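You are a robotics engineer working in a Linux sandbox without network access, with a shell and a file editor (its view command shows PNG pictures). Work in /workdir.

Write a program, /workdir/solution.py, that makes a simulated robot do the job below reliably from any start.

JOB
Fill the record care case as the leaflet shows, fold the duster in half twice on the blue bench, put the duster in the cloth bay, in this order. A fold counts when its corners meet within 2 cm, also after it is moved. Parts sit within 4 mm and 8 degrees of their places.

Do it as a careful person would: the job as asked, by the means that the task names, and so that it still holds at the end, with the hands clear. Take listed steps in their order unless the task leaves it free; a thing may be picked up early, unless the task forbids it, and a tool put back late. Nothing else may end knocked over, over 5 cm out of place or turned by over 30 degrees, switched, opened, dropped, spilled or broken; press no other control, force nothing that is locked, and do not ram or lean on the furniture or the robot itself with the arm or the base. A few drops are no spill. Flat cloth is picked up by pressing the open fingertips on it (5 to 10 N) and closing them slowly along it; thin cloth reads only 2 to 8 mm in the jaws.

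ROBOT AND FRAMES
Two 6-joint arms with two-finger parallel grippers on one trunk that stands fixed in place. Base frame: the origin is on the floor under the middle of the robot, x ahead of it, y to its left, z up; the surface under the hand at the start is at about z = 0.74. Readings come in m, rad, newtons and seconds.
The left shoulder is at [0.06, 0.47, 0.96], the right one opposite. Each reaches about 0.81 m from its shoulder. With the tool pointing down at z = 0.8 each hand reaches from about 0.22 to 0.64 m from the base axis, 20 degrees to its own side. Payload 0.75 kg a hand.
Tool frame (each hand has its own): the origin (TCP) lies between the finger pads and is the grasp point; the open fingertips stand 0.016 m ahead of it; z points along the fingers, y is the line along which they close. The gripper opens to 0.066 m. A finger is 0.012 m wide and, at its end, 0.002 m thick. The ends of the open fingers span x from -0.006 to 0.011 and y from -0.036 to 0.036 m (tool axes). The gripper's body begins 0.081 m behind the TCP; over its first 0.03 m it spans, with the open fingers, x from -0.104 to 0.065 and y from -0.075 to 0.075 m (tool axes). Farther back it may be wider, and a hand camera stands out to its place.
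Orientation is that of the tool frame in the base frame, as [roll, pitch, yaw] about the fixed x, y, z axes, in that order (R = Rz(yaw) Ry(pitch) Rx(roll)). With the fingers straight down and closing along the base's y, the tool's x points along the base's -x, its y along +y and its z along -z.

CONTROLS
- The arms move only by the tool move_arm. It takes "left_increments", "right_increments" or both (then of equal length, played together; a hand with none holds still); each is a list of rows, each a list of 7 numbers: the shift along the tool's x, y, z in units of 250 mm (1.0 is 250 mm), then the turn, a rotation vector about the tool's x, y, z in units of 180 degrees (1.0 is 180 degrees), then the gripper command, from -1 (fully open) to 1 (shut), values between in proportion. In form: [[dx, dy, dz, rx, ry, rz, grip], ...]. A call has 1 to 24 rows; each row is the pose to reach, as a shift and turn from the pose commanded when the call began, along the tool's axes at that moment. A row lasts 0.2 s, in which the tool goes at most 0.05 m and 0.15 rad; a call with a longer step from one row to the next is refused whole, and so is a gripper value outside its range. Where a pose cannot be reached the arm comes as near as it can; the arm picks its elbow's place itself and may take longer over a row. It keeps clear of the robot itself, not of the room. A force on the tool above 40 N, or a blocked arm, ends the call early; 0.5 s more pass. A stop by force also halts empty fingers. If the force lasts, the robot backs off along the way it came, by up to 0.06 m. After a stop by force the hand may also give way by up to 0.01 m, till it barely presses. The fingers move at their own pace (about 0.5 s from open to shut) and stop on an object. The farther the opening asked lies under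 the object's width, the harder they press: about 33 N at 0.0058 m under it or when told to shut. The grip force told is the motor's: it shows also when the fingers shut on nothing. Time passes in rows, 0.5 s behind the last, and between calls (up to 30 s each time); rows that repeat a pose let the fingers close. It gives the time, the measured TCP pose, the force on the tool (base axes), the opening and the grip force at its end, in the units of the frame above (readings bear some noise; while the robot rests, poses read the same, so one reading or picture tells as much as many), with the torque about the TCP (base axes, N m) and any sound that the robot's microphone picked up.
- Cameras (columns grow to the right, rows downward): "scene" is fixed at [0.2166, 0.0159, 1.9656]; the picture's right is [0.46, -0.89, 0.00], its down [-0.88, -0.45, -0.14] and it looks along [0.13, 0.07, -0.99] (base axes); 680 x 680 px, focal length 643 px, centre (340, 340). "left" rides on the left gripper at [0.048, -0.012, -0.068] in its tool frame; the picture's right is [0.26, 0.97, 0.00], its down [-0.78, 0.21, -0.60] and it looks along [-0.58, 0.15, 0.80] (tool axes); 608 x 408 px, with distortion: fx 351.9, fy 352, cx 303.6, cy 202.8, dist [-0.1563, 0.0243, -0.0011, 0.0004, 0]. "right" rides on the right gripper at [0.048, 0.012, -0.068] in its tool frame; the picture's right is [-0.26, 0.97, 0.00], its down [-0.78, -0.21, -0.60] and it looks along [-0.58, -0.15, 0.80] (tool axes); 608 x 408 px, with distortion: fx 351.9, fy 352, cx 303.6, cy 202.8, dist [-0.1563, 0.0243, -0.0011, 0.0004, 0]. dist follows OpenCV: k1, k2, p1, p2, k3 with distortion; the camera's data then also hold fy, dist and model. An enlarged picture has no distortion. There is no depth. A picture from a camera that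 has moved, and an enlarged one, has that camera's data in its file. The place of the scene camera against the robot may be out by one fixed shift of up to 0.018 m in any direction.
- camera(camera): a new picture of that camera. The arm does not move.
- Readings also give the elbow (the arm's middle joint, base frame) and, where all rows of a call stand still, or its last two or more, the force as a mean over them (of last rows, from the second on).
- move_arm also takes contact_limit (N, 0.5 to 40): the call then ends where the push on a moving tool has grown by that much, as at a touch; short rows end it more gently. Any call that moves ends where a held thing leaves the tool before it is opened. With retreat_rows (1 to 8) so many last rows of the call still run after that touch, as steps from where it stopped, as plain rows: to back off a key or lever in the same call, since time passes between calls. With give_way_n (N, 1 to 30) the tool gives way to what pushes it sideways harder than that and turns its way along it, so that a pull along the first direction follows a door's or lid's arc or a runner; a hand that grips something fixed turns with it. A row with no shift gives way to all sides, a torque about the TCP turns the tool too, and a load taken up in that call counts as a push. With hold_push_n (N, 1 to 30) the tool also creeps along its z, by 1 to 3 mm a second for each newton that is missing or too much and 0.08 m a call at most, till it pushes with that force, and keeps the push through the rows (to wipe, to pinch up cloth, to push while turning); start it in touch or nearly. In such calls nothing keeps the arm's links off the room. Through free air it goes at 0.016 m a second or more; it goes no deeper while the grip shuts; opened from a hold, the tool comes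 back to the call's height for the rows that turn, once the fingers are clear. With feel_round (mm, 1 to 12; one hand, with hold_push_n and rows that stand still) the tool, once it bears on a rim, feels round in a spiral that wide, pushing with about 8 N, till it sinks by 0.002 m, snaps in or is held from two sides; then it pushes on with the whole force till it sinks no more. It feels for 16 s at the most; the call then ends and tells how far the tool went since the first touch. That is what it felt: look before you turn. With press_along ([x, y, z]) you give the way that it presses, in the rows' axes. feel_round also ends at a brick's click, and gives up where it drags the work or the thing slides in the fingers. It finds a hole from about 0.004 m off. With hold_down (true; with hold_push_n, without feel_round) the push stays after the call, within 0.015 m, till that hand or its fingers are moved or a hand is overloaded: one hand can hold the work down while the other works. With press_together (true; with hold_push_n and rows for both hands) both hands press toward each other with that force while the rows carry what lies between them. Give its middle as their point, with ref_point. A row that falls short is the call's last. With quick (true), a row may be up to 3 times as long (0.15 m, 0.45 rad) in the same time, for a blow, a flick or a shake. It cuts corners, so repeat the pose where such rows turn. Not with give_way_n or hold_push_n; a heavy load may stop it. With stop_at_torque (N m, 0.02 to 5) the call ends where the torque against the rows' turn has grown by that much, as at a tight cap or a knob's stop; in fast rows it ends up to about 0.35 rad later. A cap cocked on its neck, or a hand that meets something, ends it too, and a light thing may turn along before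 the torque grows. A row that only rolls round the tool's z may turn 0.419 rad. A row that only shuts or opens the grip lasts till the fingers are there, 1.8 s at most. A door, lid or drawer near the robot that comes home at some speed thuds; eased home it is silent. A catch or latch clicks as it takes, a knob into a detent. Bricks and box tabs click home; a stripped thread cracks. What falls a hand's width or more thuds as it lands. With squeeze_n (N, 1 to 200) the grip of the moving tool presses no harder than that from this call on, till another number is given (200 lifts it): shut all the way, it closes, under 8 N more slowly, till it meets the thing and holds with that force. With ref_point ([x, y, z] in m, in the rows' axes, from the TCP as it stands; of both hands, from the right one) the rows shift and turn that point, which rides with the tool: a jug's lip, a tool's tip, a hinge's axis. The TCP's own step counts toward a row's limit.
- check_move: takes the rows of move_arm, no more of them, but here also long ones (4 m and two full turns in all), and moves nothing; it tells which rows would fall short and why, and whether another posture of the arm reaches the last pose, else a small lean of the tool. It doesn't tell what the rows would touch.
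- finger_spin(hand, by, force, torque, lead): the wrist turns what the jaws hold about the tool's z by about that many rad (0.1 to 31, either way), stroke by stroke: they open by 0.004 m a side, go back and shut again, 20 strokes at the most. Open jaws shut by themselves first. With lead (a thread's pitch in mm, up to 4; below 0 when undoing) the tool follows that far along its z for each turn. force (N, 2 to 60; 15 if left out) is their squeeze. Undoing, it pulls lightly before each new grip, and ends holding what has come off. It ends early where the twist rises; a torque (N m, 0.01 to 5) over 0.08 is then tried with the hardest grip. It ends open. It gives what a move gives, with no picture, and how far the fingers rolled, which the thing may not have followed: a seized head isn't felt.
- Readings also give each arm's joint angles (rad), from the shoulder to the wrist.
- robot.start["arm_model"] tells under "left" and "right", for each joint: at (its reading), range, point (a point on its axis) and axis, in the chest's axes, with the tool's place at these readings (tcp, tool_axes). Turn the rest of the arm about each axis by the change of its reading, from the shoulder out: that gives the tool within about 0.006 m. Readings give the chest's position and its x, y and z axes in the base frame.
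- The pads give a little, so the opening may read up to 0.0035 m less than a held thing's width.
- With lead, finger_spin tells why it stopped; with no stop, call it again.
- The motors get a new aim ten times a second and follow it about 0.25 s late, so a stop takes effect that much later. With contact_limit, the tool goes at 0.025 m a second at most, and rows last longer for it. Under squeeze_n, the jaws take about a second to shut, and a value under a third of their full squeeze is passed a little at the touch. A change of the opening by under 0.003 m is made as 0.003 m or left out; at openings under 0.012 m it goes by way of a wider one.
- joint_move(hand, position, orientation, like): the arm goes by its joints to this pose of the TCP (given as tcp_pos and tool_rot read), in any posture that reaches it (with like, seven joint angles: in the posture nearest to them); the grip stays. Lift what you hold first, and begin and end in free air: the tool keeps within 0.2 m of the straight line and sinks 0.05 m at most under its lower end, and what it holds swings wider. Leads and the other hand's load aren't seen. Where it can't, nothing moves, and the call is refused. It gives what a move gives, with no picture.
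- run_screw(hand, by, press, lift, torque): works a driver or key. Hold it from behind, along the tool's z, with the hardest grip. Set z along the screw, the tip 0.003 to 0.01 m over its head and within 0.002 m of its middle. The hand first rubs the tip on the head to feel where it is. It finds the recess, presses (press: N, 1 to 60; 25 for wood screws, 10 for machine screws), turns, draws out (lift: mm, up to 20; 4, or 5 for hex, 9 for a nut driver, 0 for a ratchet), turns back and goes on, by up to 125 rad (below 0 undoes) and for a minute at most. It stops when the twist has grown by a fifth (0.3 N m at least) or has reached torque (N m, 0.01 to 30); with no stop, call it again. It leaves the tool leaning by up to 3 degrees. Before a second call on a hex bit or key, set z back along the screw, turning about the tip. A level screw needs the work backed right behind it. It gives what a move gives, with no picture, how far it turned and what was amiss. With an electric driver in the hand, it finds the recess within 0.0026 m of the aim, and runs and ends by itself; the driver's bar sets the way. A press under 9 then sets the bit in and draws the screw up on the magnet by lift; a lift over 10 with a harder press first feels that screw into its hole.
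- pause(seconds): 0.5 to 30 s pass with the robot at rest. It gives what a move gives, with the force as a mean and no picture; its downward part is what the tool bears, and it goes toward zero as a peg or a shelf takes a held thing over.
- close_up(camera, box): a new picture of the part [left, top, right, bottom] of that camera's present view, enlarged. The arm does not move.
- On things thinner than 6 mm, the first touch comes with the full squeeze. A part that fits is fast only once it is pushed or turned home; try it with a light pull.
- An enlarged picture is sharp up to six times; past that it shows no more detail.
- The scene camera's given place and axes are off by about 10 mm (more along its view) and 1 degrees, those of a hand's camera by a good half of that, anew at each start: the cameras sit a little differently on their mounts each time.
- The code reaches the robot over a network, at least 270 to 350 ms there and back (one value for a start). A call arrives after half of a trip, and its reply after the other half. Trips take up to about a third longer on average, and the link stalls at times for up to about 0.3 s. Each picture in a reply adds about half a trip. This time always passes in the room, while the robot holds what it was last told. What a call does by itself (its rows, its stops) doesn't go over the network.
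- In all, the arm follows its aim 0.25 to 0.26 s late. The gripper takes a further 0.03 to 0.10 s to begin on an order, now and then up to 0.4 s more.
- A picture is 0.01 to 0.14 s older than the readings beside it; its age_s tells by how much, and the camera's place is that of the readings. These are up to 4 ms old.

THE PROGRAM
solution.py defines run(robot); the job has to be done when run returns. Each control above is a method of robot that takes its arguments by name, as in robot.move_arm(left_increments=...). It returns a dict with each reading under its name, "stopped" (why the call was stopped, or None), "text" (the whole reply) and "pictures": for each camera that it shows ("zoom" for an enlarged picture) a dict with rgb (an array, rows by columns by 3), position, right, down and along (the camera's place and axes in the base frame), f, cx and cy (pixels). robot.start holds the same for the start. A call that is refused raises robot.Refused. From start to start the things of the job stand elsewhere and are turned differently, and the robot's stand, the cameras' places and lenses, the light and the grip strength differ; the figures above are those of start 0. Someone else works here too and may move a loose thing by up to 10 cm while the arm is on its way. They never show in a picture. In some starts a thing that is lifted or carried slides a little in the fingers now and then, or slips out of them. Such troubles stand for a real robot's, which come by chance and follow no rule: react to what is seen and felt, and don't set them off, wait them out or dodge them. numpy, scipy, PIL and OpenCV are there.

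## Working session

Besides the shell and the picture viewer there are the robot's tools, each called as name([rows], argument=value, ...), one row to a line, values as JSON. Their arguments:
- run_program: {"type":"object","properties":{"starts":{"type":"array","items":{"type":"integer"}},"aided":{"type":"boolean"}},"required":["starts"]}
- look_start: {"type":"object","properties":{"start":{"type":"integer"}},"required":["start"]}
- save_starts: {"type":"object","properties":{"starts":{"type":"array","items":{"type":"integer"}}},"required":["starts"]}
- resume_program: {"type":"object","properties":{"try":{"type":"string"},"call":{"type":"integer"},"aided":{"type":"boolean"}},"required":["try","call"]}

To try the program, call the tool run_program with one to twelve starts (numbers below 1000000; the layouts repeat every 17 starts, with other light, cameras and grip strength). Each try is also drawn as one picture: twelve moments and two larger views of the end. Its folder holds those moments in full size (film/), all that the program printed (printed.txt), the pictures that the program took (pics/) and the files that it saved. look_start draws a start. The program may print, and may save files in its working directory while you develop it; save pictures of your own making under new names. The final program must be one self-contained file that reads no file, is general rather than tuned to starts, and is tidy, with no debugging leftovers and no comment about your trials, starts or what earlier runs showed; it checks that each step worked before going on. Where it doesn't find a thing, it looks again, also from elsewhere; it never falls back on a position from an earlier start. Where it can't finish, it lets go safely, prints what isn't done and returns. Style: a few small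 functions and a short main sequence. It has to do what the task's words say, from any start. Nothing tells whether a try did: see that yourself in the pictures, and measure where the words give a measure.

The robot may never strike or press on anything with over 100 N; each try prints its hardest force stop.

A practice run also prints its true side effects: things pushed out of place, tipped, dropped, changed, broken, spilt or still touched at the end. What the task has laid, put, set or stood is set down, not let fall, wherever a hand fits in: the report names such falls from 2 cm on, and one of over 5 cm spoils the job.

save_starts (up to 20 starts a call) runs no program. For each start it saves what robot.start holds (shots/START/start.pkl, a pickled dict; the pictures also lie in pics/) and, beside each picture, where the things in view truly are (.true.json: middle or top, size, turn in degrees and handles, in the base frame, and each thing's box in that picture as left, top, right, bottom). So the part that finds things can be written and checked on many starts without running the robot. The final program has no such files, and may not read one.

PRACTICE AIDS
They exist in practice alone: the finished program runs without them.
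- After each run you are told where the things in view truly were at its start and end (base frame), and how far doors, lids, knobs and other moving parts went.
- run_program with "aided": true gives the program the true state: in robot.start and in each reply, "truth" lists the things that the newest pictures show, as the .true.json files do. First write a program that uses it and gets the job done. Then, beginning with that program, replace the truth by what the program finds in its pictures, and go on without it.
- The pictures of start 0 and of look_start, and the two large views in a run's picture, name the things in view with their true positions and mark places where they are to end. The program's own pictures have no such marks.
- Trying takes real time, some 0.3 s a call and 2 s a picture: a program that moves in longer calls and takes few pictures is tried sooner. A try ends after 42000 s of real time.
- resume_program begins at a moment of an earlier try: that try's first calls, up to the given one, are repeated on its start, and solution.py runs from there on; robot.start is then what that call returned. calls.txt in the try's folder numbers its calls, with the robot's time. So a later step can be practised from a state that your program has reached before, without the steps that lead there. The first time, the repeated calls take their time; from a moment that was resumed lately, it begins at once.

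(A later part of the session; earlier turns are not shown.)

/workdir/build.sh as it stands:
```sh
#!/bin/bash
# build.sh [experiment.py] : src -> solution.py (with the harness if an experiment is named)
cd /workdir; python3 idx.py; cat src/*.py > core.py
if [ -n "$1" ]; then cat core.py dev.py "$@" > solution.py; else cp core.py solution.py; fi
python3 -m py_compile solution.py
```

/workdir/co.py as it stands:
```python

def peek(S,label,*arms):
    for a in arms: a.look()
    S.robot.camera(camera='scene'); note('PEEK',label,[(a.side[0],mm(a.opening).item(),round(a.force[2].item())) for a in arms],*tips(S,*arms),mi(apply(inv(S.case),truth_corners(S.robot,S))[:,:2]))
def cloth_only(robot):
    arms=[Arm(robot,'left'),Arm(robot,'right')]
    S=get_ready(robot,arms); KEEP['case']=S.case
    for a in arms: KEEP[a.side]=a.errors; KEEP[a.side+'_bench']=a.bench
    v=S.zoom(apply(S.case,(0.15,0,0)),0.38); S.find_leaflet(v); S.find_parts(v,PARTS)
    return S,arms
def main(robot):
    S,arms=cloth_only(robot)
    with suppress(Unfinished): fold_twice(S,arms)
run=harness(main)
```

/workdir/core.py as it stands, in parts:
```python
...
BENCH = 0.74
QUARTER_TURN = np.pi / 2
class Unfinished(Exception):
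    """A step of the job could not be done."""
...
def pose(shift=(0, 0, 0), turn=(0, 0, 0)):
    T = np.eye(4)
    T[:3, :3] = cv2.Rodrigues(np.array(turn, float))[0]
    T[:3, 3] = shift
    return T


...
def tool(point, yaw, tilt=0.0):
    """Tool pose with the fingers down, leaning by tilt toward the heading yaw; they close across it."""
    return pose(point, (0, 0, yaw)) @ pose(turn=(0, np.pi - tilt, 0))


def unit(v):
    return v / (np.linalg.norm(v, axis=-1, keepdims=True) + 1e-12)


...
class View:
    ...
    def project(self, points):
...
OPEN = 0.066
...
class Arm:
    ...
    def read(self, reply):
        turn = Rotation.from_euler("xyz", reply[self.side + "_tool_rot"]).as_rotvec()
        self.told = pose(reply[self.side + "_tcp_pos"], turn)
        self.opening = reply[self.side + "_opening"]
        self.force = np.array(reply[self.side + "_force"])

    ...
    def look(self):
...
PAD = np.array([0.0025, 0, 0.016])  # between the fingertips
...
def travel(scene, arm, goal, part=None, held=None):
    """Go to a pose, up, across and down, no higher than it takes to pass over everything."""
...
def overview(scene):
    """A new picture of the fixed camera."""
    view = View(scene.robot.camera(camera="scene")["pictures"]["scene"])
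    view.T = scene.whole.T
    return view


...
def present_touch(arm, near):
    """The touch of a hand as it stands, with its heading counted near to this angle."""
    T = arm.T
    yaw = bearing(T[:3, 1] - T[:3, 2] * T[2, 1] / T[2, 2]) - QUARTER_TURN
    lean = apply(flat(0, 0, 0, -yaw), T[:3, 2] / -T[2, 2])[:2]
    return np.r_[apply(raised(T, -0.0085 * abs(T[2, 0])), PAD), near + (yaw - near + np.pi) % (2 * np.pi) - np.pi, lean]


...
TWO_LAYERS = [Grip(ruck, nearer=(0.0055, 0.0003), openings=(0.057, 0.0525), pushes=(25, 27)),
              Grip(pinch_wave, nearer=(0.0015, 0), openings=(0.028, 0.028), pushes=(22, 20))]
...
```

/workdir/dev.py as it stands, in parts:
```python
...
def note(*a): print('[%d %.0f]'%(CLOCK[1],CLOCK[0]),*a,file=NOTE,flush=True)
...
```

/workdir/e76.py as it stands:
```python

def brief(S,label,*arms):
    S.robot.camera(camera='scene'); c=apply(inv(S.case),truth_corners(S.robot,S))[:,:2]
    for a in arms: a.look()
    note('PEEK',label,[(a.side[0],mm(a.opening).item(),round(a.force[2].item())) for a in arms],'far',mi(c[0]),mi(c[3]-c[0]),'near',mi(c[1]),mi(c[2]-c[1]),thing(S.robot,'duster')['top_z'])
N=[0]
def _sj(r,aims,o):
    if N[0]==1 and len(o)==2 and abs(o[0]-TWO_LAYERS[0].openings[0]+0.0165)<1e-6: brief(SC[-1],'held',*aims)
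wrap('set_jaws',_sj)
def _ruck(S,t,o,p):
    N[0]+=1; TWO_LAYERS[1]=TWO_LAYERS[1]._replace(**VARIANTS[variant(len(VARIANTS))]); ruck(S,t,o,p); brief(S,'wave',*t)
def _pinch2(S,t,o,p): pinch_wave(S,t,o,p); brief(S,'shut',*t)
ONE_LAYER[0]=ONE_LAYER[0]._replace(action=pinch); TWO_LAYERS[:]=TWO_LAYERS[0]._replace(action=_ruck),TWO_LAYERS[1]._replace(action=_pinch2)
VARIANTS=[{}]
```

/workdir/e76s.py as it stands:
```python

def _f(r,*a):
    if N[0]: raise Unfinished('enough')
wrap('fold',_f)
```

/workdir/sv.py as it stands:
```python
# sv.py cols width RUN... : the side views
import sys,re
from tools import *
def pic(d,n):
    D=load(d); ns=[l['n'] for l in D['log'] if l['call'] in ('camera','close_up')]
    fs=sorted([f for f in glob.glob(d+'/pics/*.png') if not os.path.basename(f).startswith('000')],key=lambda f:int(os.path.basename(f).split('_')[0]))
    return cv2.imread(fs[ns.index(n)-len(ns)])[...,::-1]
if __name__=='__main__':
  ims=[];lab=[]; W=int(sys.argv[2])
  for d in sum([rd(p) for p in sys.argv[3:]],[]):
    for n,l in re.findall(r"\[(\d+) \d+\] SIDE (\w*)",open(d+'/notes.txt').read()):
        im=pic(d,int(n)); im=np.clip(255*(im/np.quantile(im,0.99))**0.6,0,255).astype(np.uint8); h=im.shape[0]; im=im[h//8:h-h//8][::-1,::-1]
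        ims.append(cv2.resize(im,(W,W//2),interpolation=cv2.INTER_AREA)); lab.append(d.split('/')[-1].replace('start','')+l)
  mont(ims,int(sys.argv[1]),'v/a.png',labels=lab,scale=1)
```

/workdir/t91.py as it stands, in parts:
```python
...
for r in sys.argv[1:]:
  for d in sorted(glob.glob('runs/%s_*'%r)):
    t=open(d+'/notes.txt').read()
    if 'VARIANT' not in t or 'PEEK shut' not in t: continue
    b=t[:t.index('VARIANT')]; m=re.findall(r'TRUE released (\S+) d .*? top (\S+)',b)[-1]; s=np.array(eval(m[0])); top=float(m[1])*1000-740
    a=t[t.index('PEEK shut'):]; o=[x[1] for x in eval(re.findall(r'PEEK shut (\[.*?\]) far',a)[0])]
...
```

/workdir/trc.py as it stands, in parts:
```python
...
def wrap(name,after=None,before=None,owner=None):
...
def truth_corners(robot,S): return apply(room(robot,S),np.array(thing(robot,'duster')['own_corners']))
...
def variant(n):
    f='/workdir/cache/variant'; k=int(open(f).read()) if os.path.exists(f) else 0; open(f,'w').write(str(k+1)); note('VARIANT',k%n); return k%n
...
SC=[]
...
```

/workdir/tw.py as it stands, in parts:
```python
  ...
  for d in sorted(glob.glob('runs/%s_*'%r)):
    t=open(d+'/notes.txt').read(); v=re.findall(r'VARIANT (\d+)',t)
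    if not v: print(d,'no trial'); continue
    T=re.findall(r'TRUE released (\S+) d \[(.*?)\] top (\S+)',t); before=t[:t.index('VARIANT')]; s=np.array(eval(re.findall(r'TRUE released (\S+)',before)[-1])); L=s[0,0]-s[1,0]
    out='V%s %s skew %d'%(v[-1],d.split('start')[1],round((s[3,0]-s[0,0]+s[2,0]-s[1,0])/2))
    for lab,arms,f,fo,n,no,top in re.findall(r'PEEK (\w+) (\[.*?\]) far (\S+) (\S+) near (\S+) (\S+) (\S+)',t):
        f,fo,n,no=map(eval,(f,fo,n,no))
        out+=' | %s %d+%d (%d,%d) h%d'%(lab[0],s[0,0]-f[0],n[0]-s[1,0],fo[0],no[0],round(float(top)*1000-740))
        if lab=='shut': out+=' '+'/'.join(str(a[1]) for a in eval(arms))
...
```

resume_program(try="179_start2041", call=375, aided=true)

```text
start 2041: the program ran to its end; ended at 966 s after 16 calls; force stops 0; side effects: rk cloth is still touched; picture: runs/199_start2041/film.png
truly, at the start (base frame, m): wash bottle middle [0.651, -0.145, 0.788], turned -109.0 degrees; stylus fluid bottle middle [0.596, -0.24, 0.771], turned -86.0 degrees; stylus brush middle [0.539, -0.373, 0.761], turned -102.0 degrees; record weight middle [0.619, -0.073, 0.762], turned -94.0 degrees; single adapter middle [0.542, -0.129, 0.754], turned -108.0 degrees; bubble level middle [0.643, -0.209, 0.753], turned -93.0 degrees; record brush middle [0.581, 0.018, 0.755], turned -45.0 degrees; spare stylus pod middle [0.547, -0.258, 0.756], turned -78.0 degrees; duster middle [0.47, 0.271, 0.742], its own corners [[0.301, 0.39, 0.741], [0.341, 0.115, 0.741], [0.637, 0.146, 0.741], [0.594, 0.438, 0.741]], 98% lying open; blue bench top [0.625, 0.1, 0.74], turned -90.0 degrees; cloth bay top [0.4, -0.071, 0.746], turned -90.0 degrees; record care case middle [0.4, -0.155, 0.755], turned -90.0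 degrees
truly, at the end (base frame, m): wash bottle middle [0.467, -0.2, 0.794], turned -154.0 degrees; stylus fluid bottle middle [0.467, -0.256, 0.777], turned -101.0 degrees; stylus brush middle [0.466, -0.308, 0.767], turned 16.0 degrees; record weight middle [0.401, -0.204, 0.768], turned -108.0 degrees; single adapter middle [0.4, -0.264, 0.76], turned -47.0 degrees; bubble level middle [0.401, -0.313, 0.759], turned 148.0 degrees; record brush middle [0.335, -0.225, 0.761], turned -90.0 degrees; spare stylus pod middle [0.335, -0.308, 0.762], turned -1.0 degrees; duster middle [0.437, 0.124, 0.836], its own corners [[0.448, 0.186, 0.763], [0.425, 0.189, 0.766], [0.426, 0.146, 0.74], [0.439, 0.127, 0.74]], 12% lying open; blue bench top [0.625, 0.1, 0.74], turned -90.0 degrees; cloth bay top [0.4, -0.071, 0.746], turned -90.0 degrees; record care case middle [0.4, -0.155, 0.755], turned -90.0 degrees; leaflet middle [0.796, -0.077, 0.873], turned -91.0 degrees
```

resume_program(try="179_start2041", call=375, aided=true)

```text
start 2041: the program ran to its end; ended at 961 s after 12 calls; force stops 0; side effects: rk cloth is still touched; picture: runs/200_start2041/film.png
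truly, at the start (base frame, m): wash bottle middle [0.651, -0.145, 0.788], turned -109.0 degrees; stylus fluid bottle middle [0.596, -0.24, 0.771], turned -86.0 degrees; stylus brush middle [0.539, -0.373, 0.761], turned -102.0 degrees; record weight middle [0.619, -0.073, 0.762], turned -94.0 degrees; single adapter middle [0.542, -0.129, 0.754], turned -108.0 degrees; bubble level middle [0.643, -0.209, 0.753], turned -93.0 degrees; record brush middle [0.581, 0.018, 0.755], turned -45.0 degrees; spare stylus pod middle [0.547, -0.258, 0.756], turned -78.0 degrees; duster middle [0.47, 0.271, 0.742], its own corners [[0.301, 0.39, 0.741], [0.341, 0.115, 0.741], [0.637, 0.146, 0.741], [0.594, 0.438, 0.741]], 98% lying open; blue bench top [0.625, 0.1, 0.74], turned -90.0 degrees; cloth bay top [0.4, -0.071, 0.746], turned -90.0 degrees; record care case middle [0.4, -0.155, 0.755], turned -90.0 degrees
truly, at the end (base frame, m): wash bottle middle [0.467, -0.2, 0.794], turned -154.0 degrees; stylus fluid bottle middle [0.467, -0.256, 0.777], turned -101.0 degrees; stylus brush middle [0.466, -0.308, 0.767], turned 16.0 degrees; record weight middle [0.401, -0.204, 0.768], turned -108.0 degrees; single adapter middle [0.4, -0.264, 0.76], turned -47.0 degrees; bubble level middle [0.401, -0.313, 0.759], turned 148.0 degrees; record brush middle [0.335, -0.225, 0.761], turned -90.0 degrees; spare stylus pod middle [0.335, -0.308, 0.762], turned -1.0 degrees; duster middle [0.435, 0.149, 0.744], its own corners [[0.564, 0.222, 0.742], [0.3, 0.213, 0.742], [0.3, 0.215, 0.741], [0.566, 0.22, 0.741]], 44% lying open; blue bench top [0.625, 0.1, 0.74], turned -90.0 degrees; cloth bay top [0.4, -0.071, 0.746], turned -90.0 degrees; record care case middle [0.4, -0.155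, 0.755], turned -90.0 degrees; leaflet middle [0.796, -0.077, 0.873], turned -91.0 degrees
```

```bash
cd /workdir; grep -hE " V |ST |HANG|rror" runs/199_*/notes.txt runs/200_*/notes.txt | cut -c1-200
```

```text
[3 0] V {'lin': 0.014, 'F': 12}
[8 951] ST moved ['[0,0,0]', '[4,-11,0]'] [[-5.0, -5.0, 20.0], [-9.0, 9.0, 20.0]]
[12 960] ST END o 2.5/2.3 top 14+25 bot 15+22 h33 tip x 3.6 z 10.7 F -2
[16 965] HANG [[104,134],[107,131],[65,159],[46,159]] spread 67 o 2.5/2.3
[3 0] V {'rin': 0.014}
[8 951] ST moved ['[4,10,0]', '[0,0,0]'] [[1.0, -4.0, 23.0], [-6.0, 4.0, 27.0]]
[12 960] ST END o 3.2/2.1 top 16+18 bot 16+17 h33 tip x 0.6 z 9.4 F -2
```

```bash
cd /workdir && cat > e89.py <<'E'
def side_look(S,L,point,label='',turn=0,tilt=0.6):
    L.grip=OPEN; T=tool(point+(-0.045*np.sin(turn),0.045*np.cos(turn),0.012),-QUARTER_TURN+turn,tilt)@pose(-PAD); travel(S,L,T); v=L.look()
    p=v.project(point+(0,0,0.008)); w=0.03*352/np.linalg.norm(point-v.T[:3,3])*1.15
    box=np.clip(np.r_[p-(w,w*0.67),p+(w,w*0.67)],0,[608,408,608,408]).round().astype(int).tolist(); S.robot.close_up(camera='left',box=box); note('SIDE',label,box)
def _ruck(S,t,o,p):
    N[0]+=2; k=variant(len(RV)); v=RV[k]; R,L=t; o=np.array(o); p=np.array(p)
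    t[L][1]-=v.get('inset',0); o[1]=v.get('w',o[1]); p[1]=v.get('F',p[1]); t[L][0]+=v.get('x',0)
    v.get('act',ruck)(S,t,o,p); brief(S,'wave')
    T,g=L.T,L.grip; c=truth_corners(S.robot,S); side_look(S,L,np.r_[c[:2,:2].mean(0),BENCH],'v%d'%k,0.25); L.grip=g; travel(S,L,T); S.latest=overview(S)
TWO_LAYERS[0]=TWO_LAYERS[0]._replace(action=_ruck)
def _hang(r,routes,*a):
    S=SC and SC[-1]
    if N[0] and len(routes)==2 and min(a.T[2,3] for a in routes)>BENCH+0.1:
        R,L=routes; c=truth_corners(S.robot,S)*1000; h={a:present_touch(a,1.57)[:3]*1000 for a in (L,R)}
        u=unit(h[L]-h[R]); s=(c-h[R])@u; d=np.linalg.norm(c-h[R]-s[:,None]*u,axis=1); P=np.c_[s,d]
        note('HANG',str(P.round().astype(int).tolist()).replace(' ',''),'spread %d'%np.linalg.norm(P[:,None]-P,axis=-1).max(),'o %.1f/%.1f'%(R.opening*1000,L.opening*1000)); raise Unfinished('enough')
wrap('carry',_hang)
_fold=fold
def fold(S,L,R,c,way):
    return _fold(S,L,R,c,way._replace(thickness=0))
LUMP=0.02
E
echo "RV=[dict(inset=0.008),dict(inset=0.017)]" > rv.py
cat > th.py <<'E'
# th.py RUN... : one line for each ruck trial that ends hanging
import sys,glob,re,numpy as np
for r in sys.argv[1:]:
  rows=[]
  for d in sorted(glob.glob('runs/%s_*'%r)):
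    t=open(d+'/notes.txt').read(); v=re.findall(r'VARIANT (\d+)',t)
    if not v: print(d,'no trial'); continue
    s=np.array(eval(re.findall(r'TRUE released (\S+)',t[:t.index('VARIANT')])[-1]))
    out='V%s %s skew %.1f y %d,%d'%(v[-1],d.split('start')[1],(s[3,0]-s[0,0]+s[2,0]-s[1,0])/2,s[3,1]-s[0,1],s[2,1]-s[1,1])
    for lab,arms,f,fo,n,no,top in re.findall(r'PEEK (\w+) (\[.*?\]) far (\S+) (\S+) near (\S+) (\S+) (\S+)',t):
        f,fo,n,no=map(eval,(f,fo,n,no))
        out+=' | %s %d+%d (%d,%d) h%d'%(lab[0],s[0,0]-f[0],n[0]-s[1,0],fo[0],no[0],round(float(top)*1000-740))
    rows.append(out+' => '+(re.findall(r'HANG \S+ spread (.*)',t) or ['none'])[0])
  print('\n'.join(sorted(rows)))
E
echo 0 > cache/variant; ./build.sh tr.py trc.py e76.py e89.py rv.py e76s.py co.py
```

```text
(no output)
```

run_program(starts=[1905,223,2041,2031,2048,2058,157,1871,1840,1942,1854,1927], aided=true)

```text
start 1905: the program ran to its end; ended at 353 s after 156 calls; force stops 0; side effects: rk cloth is still touched; picture: runs/201_start1905/film.png
truly, at the start (base frame, m): wash bottle middle [0.651, -0.145, 0.788], turned -109.0 degrees; stylus fluid bottle middle [0.596, -0.24, 0.771], turned -86.0 degrees; stylus brush middle [0.539, -0.373, 0.761], turned -102.0 degrees; record weight middle [0.619, -0.073, 0.762], turned -94.0 degrees; single adapter middle [0.542, -0.129, 0.754], turned -108.0 degrees; bubble level middle [0.643, -0.209, 0.753], turned -93.0 degrees; record brush middle [0.581, 0.018, 0.755], turned -45.0 degrees; spare stylus pod middle [0.547, -0.258, 0.756], turned -78.0 degrees; duster middle [0.47, 0.271, 0.742], its own corners [[0.301, 0.39, 0.741], [0.341, 0.115, 0.741], [0.637, 0.146, 0.741], [0.594, 0.438, 0.741]],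 98% lying open; blue bench top [0.625, 0.1, 0.74], turned -90.0 degrees; cloth bay top [0.4, -0.071, 0.746], turned -90.0 degrees; record care case middle [0.4, -0.155, 0.755], turned -90.0 degrees
truly, at the end (base frame, m): wash bottle middle [0.651, -0.145, 0.788], turned -109.0 degrees; stylus fluid bottle middle [0.596, -0.24, 0.771], turned -86.0 degrees; stylus brush middle [0.539, -0.373, 0.761], turned -102.0 degrees; record weight middle [0.619, -0.073, 0.762], turned -94.0 degrees; bubble level middle [0.643, -0.209, 0.753], turned -93.0 degrees; record brush middle [0.581, 0.018, 0.755], turned -45.0 degrees; spare stylus pod middle [0.547, -0.258, 0.756], turned -78.0 degrees; duster middle [0.432, 0.128, 0.822], its own corners [[0.438, 0.209, 0.763], [0.413, 0.212, 0.769], [0.398, 0.151, 0.741], [0.479, 0.136, 0.741]], 11% lying open; blue bench top [0.625, 0.1, 0.74], turned -90.0 degrees; cloth bay top [0.4, -0.071, 0.746], turned -90.0 degrees; record care case middle [0.4, -0.155, 0.755], turned -90.0 degrees; leaflet middle [0.796, -0.077, 0.873], turned -91.0 degrees

start 223: the program ran to its end; ended at 347 s after 151 calls; force stops 0; side effects: rk cloth is still touched; picture: runs/201_start223/film.png
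truly, at the start (base frame, m): wash bottle middle [0.595, -0.103, 0.788], turned -98.0 degrees; stylus fluid bottle middle [0.651, -0.128, 0.771], turned -69.0 degrees; stylus brush middle [0.581, -0.349, 0.761], turned -61.0 degrees; record weight middle [0.64, -0.028, 0.762], turned -97.0 degrees; single adapter middle [0.561, -0.18, 0.754], turned -74.0 degrees; bubble level middle [0.638, -0.187, 0.753], turned -108.0 degrees; record brush middle [0.568, 0.007, 0.755], turned -88.0 degrees; spare stylus pod middle [0.586, -0.261, 0.756], turned -70.0 degrees; duster middle [0.47, 0.271, 0.742], its own corners [[0.301, 0.39, 0.741], [0.341, 0.115, 0.741], [0.637, 0.146, 0.741], [0.594, 0.438, 0.741]], 98% lying open; blue bench top [0.625, 0.1, 0.74], turned -90.0 degrees; cloth bay top [0.4, -0.071, 0.746], turned -90.0 degrees; record care case middle [0.4, -0.155, 0.755], turned -90.0 degrees
truly, at the end (base frame, m): wash bottle middle [0.595, -0.103, 0.788], turned -98.0 degrees; stylus fluid bottle middle [0.651, -0.128, 0.771], turned -69.0 degrees; stylus brush middle [0.581, -0.349, 0.761], turned -61.0 degrees; record weight middle [0.64, -0.028, 0.762], turned -97.0 degrees; single adapter middle [0.561, -0.18, 0.754], turned -74.0 degrees; bubble level middle [0.638, -0.187, 0.753], turned -108.0 degrees; record brush middle [0.568, 0.007, 0.755], turned -88.0 degrees; spare stylus pod middle [0.586, -0.261, 0.756], turned -70.0 degrees; duster middle [0.433, 0.144, 0.837], its own corners [[0.451, 0.216, 0.77], [0.419, 0.214, 0.769], [0.433, 0.215, 0.766], [0.449, 0.213, 0.768]], 6% lying open; blue bench top [0.625, 0.1, 0.74], turned -90.0 degrees; record care case middle [0.4, -0.155, 0.755], turned -90.0 degrees; leaflet middle [0.839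, -0.041, 0.873], turned -78.0 degrees

start 2041: the program ran to its end; ended at 351 s after 152 calls; force stops 0; side effects: rk cloth is still touched; picture: runs/201_start2041/film.png
truly, at the start (base frame, m): wash bottle middle [0.651, -0.145, 0.788], turned -109.0 degrees; stylus fluid bottle middle [0.596, -0.24, 0.771], turned -86.0 degrees; stylus brush middle [0.539, -0.373, 0.761], turned -102.0 degrees; record weight middle [0.619, -0.073, 0.762], turned -94.0 degrees; single adapter middle [0.542, -0.129, 0.754], turned -108.0 degrees; bubble level middle [0.643, -0.209, 0.753], turned -93.0 degrees; record brush middle [0.581, 0.018, 0.755], turned -45.0 degrees; spare stylus pod middle [0.547, -0.258, 0.756], turned -78.0 degrees; duster middle [0.47, 0.271, 0.742], its own corners [[0.301, 0.39, 0.741], [0.341, 0.115, 0.741], [0.637, 0.146, 0.741], [0.594, 0.438, 0.741]], 98% lying open; blue bench top [0.625, 0.1, 0.74], turned -90.0 degrees; cloth bay top [0.4, -0.071, 0.746], turned -90.0 degrees; record care case middle [0.4, -0.155, 0.755], turned -90.0 degrees
truly, at the end (base frame, m): wash bottle middle [0.651, -0.145, 0.788], turned -109.0 degrees; stylus fluid bottle middle [0.596, -0.24, 0.771], turned -86.0 degrees; stylus brush middle [0.539, -0.373, 0.761], turned -102.0 degrees; record weight middle [0.619, -0.073, 0.762], turned -94.0 degrees; single adapter middle [0.542, -0.129, 0.754], turned -108.0 degrees; bubble level middle [0.643, -0.209, 0.753], turned -93.0 degrees; record brush middle [0.581, 0.018, 0.755], turned -45.0 degrees; spare stylus pod middle [0.547, -0.258, 0.756], turned -78.0 degrees; duster middle [0.429, 0.135, 0.819], its own corners [[0.438, 0.222, 0.764], [0.409, 0.221, 0.766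], [0.394, 0.163, 0.741], [0.479, 0.153, 0.741]], 11% lying open; blue bench top [0.625, 0.1, 0.74], turned -90.0 degrees; cloth bay top [0.4, -0.071, 0.746], turned -90.0 degrees; record care case middle [0.4, -0.155, 0.755], turned -90.0 degrees; leaflet middle [0.796, -0.077, 0.873], turned -91.0 degrees

start 2031: the program ran to its end; ended at 362 s after 155 calls; force stops 0; side effects: rk cloth is still touched; picture: runs/201_start2031/film.png
truly, at the start (base frame, m): wash bottle middle [0.616, -0.142, 0.788], turned -70.0 degrees; stylus fluid bottle middle [0.6, -0.244, 0.771], turned -57.0 degrees; stylus brush middle [0.507, -0.371, 0.761], turned -93.0 degrees; record weight middle [0.55, -0.088, 0.762], turned -85.0 degrees; single adapter middle [0.551, -0.167, 0.754], turned -82.0 degrees; bubble level middle [0.548, -0.248, 0.753], turned -85.0 degrees; record brush middle [0.567, 0.009, 0.755], turned -91.0 degrees; spare stylus pod middle [0.62, -0.322, 0.756], turned -108.0 degrees; duster middle [0.47, 0.271, 0.742], its own corners [[0.301, 0.39, 0.741], [0.341, 0.115, 0.741], [0.637, 0.146, 0.741], [0.594, 0.438, 0.741]], 98% lying open; blue bench top [0.625, 0.1, 0.74], turned -90.0 degrees; cloth bay top [0.4, -0.071, 0.746], turned -90.0 degrees; record care case middle [0.4, -0.155, 0.755], turned -90.0 degrees; leaflet middle [0.765, -0.087, 0.873], turned -93.0 degrees
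truly, at the end (base frame, m): wash bottle middle [0.616, -0.142, 0.788], turned -70.0 degrees; stylus fluid bottle middle [0.6, -0.244, 0.771], turned -57.0 degrees; stylus brush middle [0.507, -0.371, 0.761], turned -93.0 degrees; record weight middle [0.55, -0.088, 0.762], turned -85.0 degrees; single adapter middle [0.551, -0.167, 0.754], turned -82.0 degrees; bubble level middle [0.548, -0.248, 0.753], turned -85.0 degrees; record brush middle [0.567, 0.009, 0.755], turned -91.0 degrees; spare stylus pod middle [0.62, -0.322, 0.756], turned -108.0 degrees; duster middle [0.434, 0.143, 0.83], its own corners [[0.446, 0.211, 0.759], [0.417, 0.213, 0.764], [0.423, 0.211, 0.757], [0.442, 0.211, 0.759]], 5% lying open; blue bench top [0.625, 0.1, 0.74], turned -90.0 degrees; cloth bay top [0.4, -0.071, 0.746], turned -90.0 degrees; record care case middle [0.4, -0.155, 0.755], turned -90.0 degrees; leaflet middle [0.765, -0.087, 0.873], turned -93.0 degrees

start 2048: the program ran to its end; ended at 368 s after 157 calls; force stops 0; side effects: rk cloth is still touched; picture: runs/201_start2048/film.png
truly, at the start (base frame, m): wash bottle middle [0.616, -0.142, 0.788], turned -70.0 degrees; stylus fluid bottle middle [0.6, -0.244, 0.771], turned -57.0 degrees; stylus brush middle [0.507, -0.371, 0.761], turned -93.0 degrees; record weight middle [0.55, -0.088, 0.762], turned -85.0 degrees; single adapter middle [0.551, -0.167, 0.754], turned -82.0 degrees; bubble level middle [0.548, -0.248, 0.753], turned -85.0 degrees; record brush middle [0.567, 0.009, 0.755], turned -91.0 degrees; spare stylus pod middle [0.62, -0.322, 0.756], turned -108.0 degrees; duster middle [0.47, 0.271, 0.742], its own corners [[0.301, 0.39, 0.741], [0.341, 0.115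, 0.741], [0.637, 0.146, 0.741], [0.594, 0.438, 0.741]], 98% lying open; blue bench top [0.625, 0.1, 0.74], turned -90.0 degrees; cloth bay top [0.4, -0.071, 0.746], turned -90.0 degrees; record care case middle [0.4, -0.155, 0.755], turned -90.0 degrees
truly, at the end (base frame, m): wash bottle middle [0.616, -0.142, 0.788], turned -70.0 degrees; stylus fluid bottle middle [0.6, -0.244, 0.771], turned -57.0 degrees; stylus brush middle [0.507, -0.371, 0.761], turned -93.0 degrees; record weight middle [0.55, -0.088, 0.762], turned -85.0 degrees; single adapter middle [0.551, -0.167, 0.754], turned -82.0 degrees; bubble level middle [0.548, -0.248, 0.753], turned -85.0 degrees; record brush middle [0.567, 0.009, 0.755], turned -91.0 degrees; spare stylus pod middle [0.62, -0.322, 0.756], turned -108.0 degrees; duster middle [0.431, 0.141, 0.833], its own corners [[0.442, 0.204, 0.762], [0.422, 0.204, 0.765], [0.435, 0.206, 0.76], [0.441, 0.213, 0.761]], 8% lying open; blue bench top [0.625, 0.1, 0.74], turned -90.0 degrees; record care case middle [0.4, -0.155, 0.755], turned -90.0 degrees; leaflet middle [0.765, -0.087, 0.873], turned -93.0 degrees

start 2058: the program ran to its end; ended at 360 s after 152 calls; force stops 0; side effects: rk cloth is still touched; picture: runs/201_start2058/film.png
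truly, at the start (base frame, m): wash bottle middle [0.651, -0.145, 0.788], turned -109.0 degrees; stylus fluid bottle middle [0.596, -0.24, 0.771], turned -86.0 degrees; stylus brush middle [0.539, -0.373, 0.761], turned -102.0 degrees; record weight middle [0.619, -0.073, 0.762], turned -94.0 degrees; single adapter middle [0.542, -0.129, 0.754], turned -108.0 degrees; bubble level middle [0.643, -0.209, 0.753], turned -93.0 degrees; record brush middle [0.581, 0.018, 0.755], turned -45.0 degrees; spare stylus pod middle [0.547, -0.258, 0.756], turned -78.0 degrees; duster middle [0.47, 0.271, 0.742], its own corners [[0.301, 0.39, 0.741], [0.341, 0.115, 0.741], [0.637, 0.146, 0.741], [0.594, 0.438, 0.741]], 98% lying open; blue bench top [0.625, 0.1, 0.74], turned -90.0 degrees; cloth bay top [0.4, -0.071, 0.746], turned -90.0 degrees; record care case middle [0.4, -0.155, 0.755], turned -90.0 degrees
truly, at the end (base frame, m): wash bottle middle [0.651, -0.145, 0.788], turned -109.0 degrees; stylus fluid bottle middle [0.596, -0.24, 0.771], turned -86.0 degrees; stylus brush middle [0.539, -0.373, 0.761], turned -102.0 degrees; record weight middle [0.619, -0.073, 0.762], turned -94.0 degrees; single adapter middle [0.542, -0.129, 0.754], turned -108.0 degrees; bubble level middle [0.643, -0.209, 0.753], turned -93.0 degrees; record brush middle [0.581, 0.018, 0.755], turned -45.0 degrees; spare stylus pod middle [0.547, -0.258, 0.756], turned -78.0 degrees; duster middle [0.434, 0.146, 0.837], its own corners [[0.441, 0.217, 0.769], [0.417, 0.218, 0.772], [0.427, 0.219, 0.767], [0.439, 0.219, 0.769]], 5% lying open; blue bench top [0.625, 0.1, 0.74], turned -90.0 degrees; record care case middle [0.4, -0.155, 0.755], turned -90.0 degrees; leaflet middle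 [0.796, -0.077, 0.873], turned -91.0 degrees

start 157: the program ran to its end; ended at 397 s after 160 calls; force stops 0; side effects: rk cloth is still touched; picture: runs/201_start157/film.png
truly, at the start (base frame, m): wash bottle middle [0.652, -0.155, 0.788], turned -71.0 degrees; stylus fluid bottle middle [0.706, -0.163, 0.771], turned -68.0 degrees; stylus brush middle [0.587, -0.321, 0.761], turned -76.0 degrees; record weight middle [0.635, -0.062, 0.762], turned -55.0 degrees; single adapter middle [0.554, -0.172, 0.754], turned -95.0 degrees; bubble level middle [0.549, -0.273, 0.753], turned -105.0 degrees; record brush middle [0.542, -0.004, 0.755], turned -98.0 degrees; spare stylus pod middle [0.63, -0.255, 0.756], turned -56.0 degrees; duster middle [0.47, 0.271, 0.742], its own corners [[0.301, 0.39, 0.741], [0.341, 0.115, 0.741], [0.637, 0.146, 0.741], [0.594, 0.438, 0.741]], 98% lying open; blue bench top [0.625, 0.1, 0.74], turned -90.0 degrees; cloth bay top [0.4, -0.071, 0.746], turned -90.0 degrees; record care case middle [0.4, -0.155, 0.755], turned -90.0 degrees
truly, at the end (base frame, m): wash bottle middle [0.652, -0.155, 0.788], turned -71.0 degrees; stylus fluid bottle middle [0.706, -0.163, 0.771], turned -68.0 degrees; stylus brush middle [0.587, -0.321, 0.761], turned -76.0 degrees; record weight middle [0.635, -0.062, 0.762], turned -55.0 degrees; single adapter middle [0.554, -0.172, 0.754], turned -95.0 degrees; bubble level middle [0.549, -0.273, 0.753], turned -105.0 degrees; record brush middle [0.542, -0.004, 0.755], turned -98.0 degrees; spare stylus pod middle [0.63, -0.255, 0.756], turned -56.0 degrees; duster middle [0.433, 0.147, 0.828], its own corners [[0.446, 0.22, 0.762], [0.415, 0.223, 0.767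], [0.438, 0.22, 0.759], [0.445, 0.219, 0.759]], 6% lying open; blue bench top [0.625, 0.1, 0.74], turned -90.0 degrees; cloth bay top [0.4, -0.071, 0.746], turned -90.0 degrees; record care case middle [0.4, -0.155, 0.755], turned -90.0 degrees

start 1871: the program ran to its end; ended at 357 s after 155 calls; force stops 0; side effects: rk cloth is still touched; picture: runs/201_start1871/film.png
truly, at the start (base frame, m): wash bottle middle [0.651, -0.145, 0.788], turned -109.0 degrees; stylus fluid bottle middle [0.596, -0.24, 0.771], turned -86.0 degrees; stylus brush middle [0.539, -0.373, 0.761], turned -102.0 degrees; record weight middle [0.619, -0.073, 0.762], turned -94.0 degrees; single adapter middle [0.542, -0.129, 0.754], turned -108.0 degrees; bubble level middle [0.643, -0.209, 0.753], turned -93.0 degrees; record brush middle [0.581, 0.018, 0.755], turned -45.0 degrees; spare stylus pod middle [0.547, -0.258, 0.756], turned -78.0 degrees; duster middle [0.47, 0.271, 0.742], its own corners [[0.301, 0.39, 0.741], [0.341, 0.115, 0.741], [0.637, 0.146, 0.741], [0.594, 0.438, 0.741]], 98% lying open; blue bench top [0.625, 0.1, 0.74], turned -90.0 degrees; cloth bay top [0.4, -0.071, 0.746], turned -90.0 degrees; record care case middle [0.4, -0.155, 0.755], turned -90.0 degrees
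truly, at the end (base frame, m): wash bottle middle [0.651, -0.145, 0.788], turned -109.0 degrees; stylus fluid bottle middle [0.596, -0.24, 0.771], turned -86.0 degrees; stylus brush middle [0.539, -0.373, 0.761], turned -102.0 degrees; record weight middle [0.619, -0.073, 0.762], turned -94.0 degrees; single adapter middle [0.542, -0.129, 0.754], turned -108.0 degrees; bubble level middle [0.643, -0.209, 0.753], turned -93.0 degrees; record brush middle [0.581, 0.018, 0.755], turned -45.0 degrees; spare stylus pod middle [0.547, -0.258, 0.756], turned -78.0 degrees; duster middle [0.433, 0.132, 0.819], its own corners [[0.451, 0.214, 0.762], [0.42, 0.218, 0.766], [0.39, 0.154, 0.741], [0.48, 0.139, 0.741]], 11% lying open; blue bench top [0.625, 0.1, 0.74], turned -90.0 degrees; cloth bay top [0.4, -0.071, 0.746], turned -90.0 degrees; record care case middle [0.4, -0.155, 0.755], turned -90.0 degrees; leaflet middle [0.796, -0.077, 0.873], turned -91.0 degrees

start 1840: the program ran to its end; ended at 347 s after 156 calls; force stops 0; side effects: rk cloth is still touched; picture: runs/201_start1840/film.png
truly, at the start (base frame, m): wash bottle middle [0.652, -0.155, 0.788], turned -71.0 degrees; stylus fluid bottle middle [0.707, -0.162, 0.771], turned -68.0 degrees; stylus brush middle [0.587, -0.321, 0.761], turned -76.0 degrees; record weight middle [0.635, -0.061, 0.762], turned -55.0 degrees; single adapter middle [0.554, -0.172, 0.754], turned -95.0 degrees; bubble level middle [0.549, -0.273, 0.753], turned -105.0 degrees; record brush middle [0.542, -0.004, 0.755], turned -98.0 degrees; spare stylus pod middle [0.631, -0.255, 0.756], turned -56.0 degrees; duster middle [0.47, 0.271, 0.742], its own corners [[0.301, 0.39, 0.741], [0.341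, 0.115, 0.741], [0.637, 0.146, 0.741], [0.594, 0.439, 0.741]], 98% lying open; blue bench top [0.625, 0.1, 0.74], turned -90.0 degrees; cloth bay top [0.4, -0.071, 0.746], turned -90.0 degrees; record care case middle [0.4, -0.155, 0.755], turned -90.0 degrees
truly, at the end (base frame, m): wash bottle middle [0.652, -0.155, 0.788], turned -71.0 degrees; stylus fluid bottle middle [0.707, -0.162, 0.771], turned -68.0 degrees; stylus brush middle [0.587, -0.321, 0.761], turned -76.0 degrees; record weight middle [0.635, -0.061, 0.762], turned -55.0 degrees; single adapter middle [0.554, -0.172, 0.754], turned -95.0 degrees; bubble level middle [0.549, -0.273, 0.753], turned -105.0 degrees; record brush middle [0.542, -0.004, 0.755], turned -98.0 degrees; spare stylus pod middle [0.631, -0.255, 0.756], turned -56.0 degrees; duster middle [0.432, 0.147, 0.83], its own corners [[0.449, 0.216, 0.762], [0.418, 0.222, 0.767], [0.437, 0.219, 0.759], [0.448, 0.217, 0.761]], 6% lying open; blue bench top [0.625, 0.1, 0.74], turned -90.0 degrees; record care case middle [0.4, -0.155, 0.755], turned -90.0 degrees

start 1942: the program ran to its end; ended at 352 s after 157 calls; force stops 0; side effects: rk cloth is still touched; picture: runs/201_start1942/film.png
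truly, at the start (base frame, m): wash bottle middle [0.652, -0.155, 0.788], turned -71.0 degrees; stylus fluid bottle middle [0.706, -0.163, 0.771], turned -68.0 degrees; stylus brush middle [0.587, -0.321, 0.761], turned -76.0 degrees; record weight middle [0.635, -0.062, 0.762], turned -55.0 degrees; single adapter middle [0.554, -0.172, 0.754], turned -95.0 degrees; bubble level middle [0.549, -0.273, 0.753], turned -105.0 degrees; record brush middle [0.542, -0.004, 0.755], turned -98.0 degrees; spare stylus pod middle [0.63, -0.255, 0.756], turned -56.0 degrees; duster middle [0.47, 0.271, 0.742], its own corners [[0.301, 0.39, 0.741], [0.341, 0.115, 0.741], [0.637, 0.146, 0.741], [0.594, 0.438, 0.741]], 98% lying open; blue bench top [0.625, 0.1, 0.74], turned -90.0 degrees; cloth bay top [0.4, -0.071, 0.746], turned -90.0 degrees; record care case middle [0.4, -0.155, 0.755], turned -90.0 degrees
truly, at the end (base frame, m): wash bottle middle [0.652, -0.155, 0.788], turned -71.0 degrees; stylus fluid bottle middle [0.706, -0.163, 0.771], turned -68.0 degrees; stylus brush middle [0.587, -0.321, 0.761], turned -76.0 degrees; record weight middle [0.635, -0.062, 0.762], turned -55.0 degrees; single adapter middle [0.554, -0.172, 0.754], turned -95.0 degrees; bubble level middle [0.549, -0.273, 0.753], turned -105.0 degrees; record brush middle [0.542, -0.004, 0.755], turned -98.0 degrees; spare stylus pod middle [0.63, -0.255, 0.756], turned -56.0 degrees; duster middle [0.439, 0.132, 0.822], its own corners [[0.461, 0.213, 0.763], [0.421, 0.215, 0.767], [0.409, 0.165, 0.741], [0.471, 0.171, 0.741]], 9% lying open; blue bench top [0.625, 0.1, 0.74], turned -90.0 degrees; cloth bay top [0.4, -0.071, 0.746], turned -90.0 degrees; record care case middle [0.4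, -0.155, 0.755], turned -90.0 degrees

start 1854: the program ran to its end; ended at 357 s after 152 calls; force stops 0; side effects: rk cloth is still touched; picture: runs/201_start1854/film.png
truly, at the start (base frame, m): wash bottle middle [0.651, -0.145, 0.788], turned -109.0 degrees; stylus fluid bottle middle [0.597, -0.24, 0.771], turned -86.0 degrees; stylus brush middle [0.54, -0.373, 0.761], turned -102.0 degrees; record weight middle [0.619, -0.072, 0.762], turned -94.0 degrees; single adapter middle [0.542, -0.129, 0.754], turned -108.0 degrees; bubble level middle [0.643, -0.209, 0.753], turned -93.0 degrees; record brush middle [0.581, 0.018, 0.755], turned -45.0 degrees; spare stylus pod middle [0.547, -0.257, 0.756], turned -78.0 degrees; duster middle [0.47, 0.271, 0.742], its own corners [[0.301, 0.39, 0.741], [0.341, 0.115, 0.741], [0.637, 0.146, 0.741], [0.594, 0.439, 0.741]], 98% lying open; blue bench top [0.625, 0.1, 0.74], turned -90.0 degrees; cloth bay top [0.4, -0.071, 0.746], turned -90.0 degrees; record care case middle [0.4, -0.155, 0.755], turned -90.0 degrees; leaflet middle [0.796, -0.077, 0.873], turned -91.0 degrees
truly, at the end (base frame, m): wash bottle middle [0.651, -0.145, 0.788], turned -109.0 degrees; stylus fluid bottle middle [0.597, -0.24, 0.771], turned -86.0 degrees; stylus brush middle [0.54, -0.373, 0.761], turned -102.0 degrees; record weight middle [0.619, -0.072, 0.762], turned -94.0 degrees; single adapter middle [0.542, -0.129, 0.754], turned -108.0 degrees; bubble level middle [0.643, -0.209, 0.753], turned -93.0 degrees; record brush middle [0.581, 0.018, 0.755], turned -45.0 degrees; spare stylus pod middle [0.547, -0.257, 0.756], turned -78.0 degrees; duster middle [0.433, 0.134, 0.824], its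 own corners [[0.442, 0.207, 0.762], [0.415, 0.218, 0.767], [0.412, 0.178, 0.741], [0.47, 0.154, 0.741]], 9% lying open; blue bench top [0.625, 0.1, 0.74], turned -90.0 degrees; cloth bay top [0.4, -0.071, 0.746], turned -90.0 degrees; record care case middle [0.4, -0.155, 0.755], turned -90.0 degrees; leaflet middle [0.796, -0.077, 0.873], turned -91.0 degrees

start 1927: the program ran to its end; ended at 346 s after 154 calls; force stops 0; side effects: rk cloth is still touched; picture: runs/201_start1927/film.png
truly, at the start (base frame, m): wash bottle middle [0.654, -0.119, 0.788], turned -104.0 degrees; stylus fluid bottle middle [0.691, -0.204, 0.771], turned -108.0 degrees; stylus brush middle [0.551, -0.305, 0.761], turned -102.0 degrees; record weight middle [0.633, -0.049, 0.762], turned -87.0 degrees; single adapter middle [0.566, -0.147, 0.754], turned -69.0 degrees; bubble level middle [0.608, -0.239, 0.753], turned -111.0 degrees; record brush middle [0.545, -0.042, 0.755], turned -100.0 degrees; spare stylus pod middle [0.548, -0.225, 0.756], turned -54.0 degrees; duster middle [0.47, 0.271, 0.742], its own corners [[0.301, 0.39, 0.741], [0.341, 0.115, 0.741], [0.637, 0.146, 0.741], [0.594, 0.438, 0.741]], 98% lying open; blue bench top [0.625, 0.1, 0.74], turned -90.0 degrees; cloth bay top [0.4, -0.071, 0.746], turned -90.0 degrees; record care case middle [0.4, -0.155, 0.755], turned -90.0 degrees
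truly, at the end (base frame, m): wash bottle middle [0.654, -0.119, 0.788], turned -104.0 degrees; stylus fluid bottle middle [0.691, -0.204, 0.771], turned -108.0 degrees; stylus brush middle [0.551, -0.305, 0.761], turned -102.0 degrees; record weight middle [0.633, -0.049, 0.762], turned -87.0 degrees; single adapter middle [0.566, -0.147, 0.754], turned -69.0 degrees; bubble level middle [0.608, -0.239, 0.753], turned -111.0 degrees; record brush middle [0.545, -0.042, 0.755], turned -100.0 degrees; spare stylus pod middle [0.548, -0.225, 0.756], turned -54.0 degrees; duster middle [0.43, 0.152, 0.832], its own corners [[0.446, 0.227, 0.769], [0.42, 0.226, 0.781], [0.422, 0.223, 0.763], [0.432, 0.225, 0.765]], 7% lying open; blue bench top [0.625, 0.1, 0.74], turned -90.0 degrees; cloth bay top [0.4, -0.071, 0.746], turned -90.0 degrees; record care case middle [0.4, -0.155, 0.755], turned -90.0 degrees
```

```bash
cd /workdir; python3 th.py 201; python3 sv.py 4 380 201
```

```text
V0 157 skew -0.5 y -2,2 | w 10+8 (1,0) h21 | s 15+19 (1,-1) h25 => 8 o 4.0/3.4
V0 1905 skew 1.0 y -3,2 | w 10+9 (3,0) h20 | s 18+33 (6,-2) h26 => 81 o 2.4/2.1
V0 1927 skew -2.5 y -1,-5 | w 9+12 (-1,-5) h20 | s 18+35 (0,-15) h28 => 18 o 3.2/2.9
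V0 2031 skew -0.5 y -1,0 | w 8+12 (0,-1) h21 | s 13+23 (0,-1) h23 => 6 o 2.4/3.2
V0 2041 skew 2.0 y -1,3 | w 7+11 (3,1) h18 | s 17+22 (7,-3) h25 => 75 o 2.1/1.7
V0 223 skew 0.5 y -2,1 | w 8+11 (1,-1) h20 | s 19+17 (3,0) h28 => 3 o 3.7/3.1
V1 1840 skew -0.5 y -3,-1 | w 8+10 (1,-1) h20 | s 16+22 (0,-2) h26 => 7 o 3.4/2.9
V1 1854 skew 1.0 y 0,2 | w 7+10 (2,0) h19 | s 16+19 (3,1) h28 => 70 o 2.4/2.2
V1 1871 skew 1.5 y -2,2 | w 6+9 (1,1) h18 | s 18+22 (5,-5) h24 => 84 o 2.3/2.0
V1 1942 skew -1.0 y -2,-2 | w 7+12 (-1,-1) h19 | s 12+27 (-1,-5) h24 => 57 o 3.2/1.8
V1 2048 skew -0.5 y -2,1 | w 6+13 (0,-1) h18 | s 14+25 (1,-2) h26 => 8 o 2.0/3.2
V1 2058 skew 1.0 y -1,3 | w 6+11 (2,0) h19 | s 15+20 (1,0) h29 => 3 o 2.4/3.1
```

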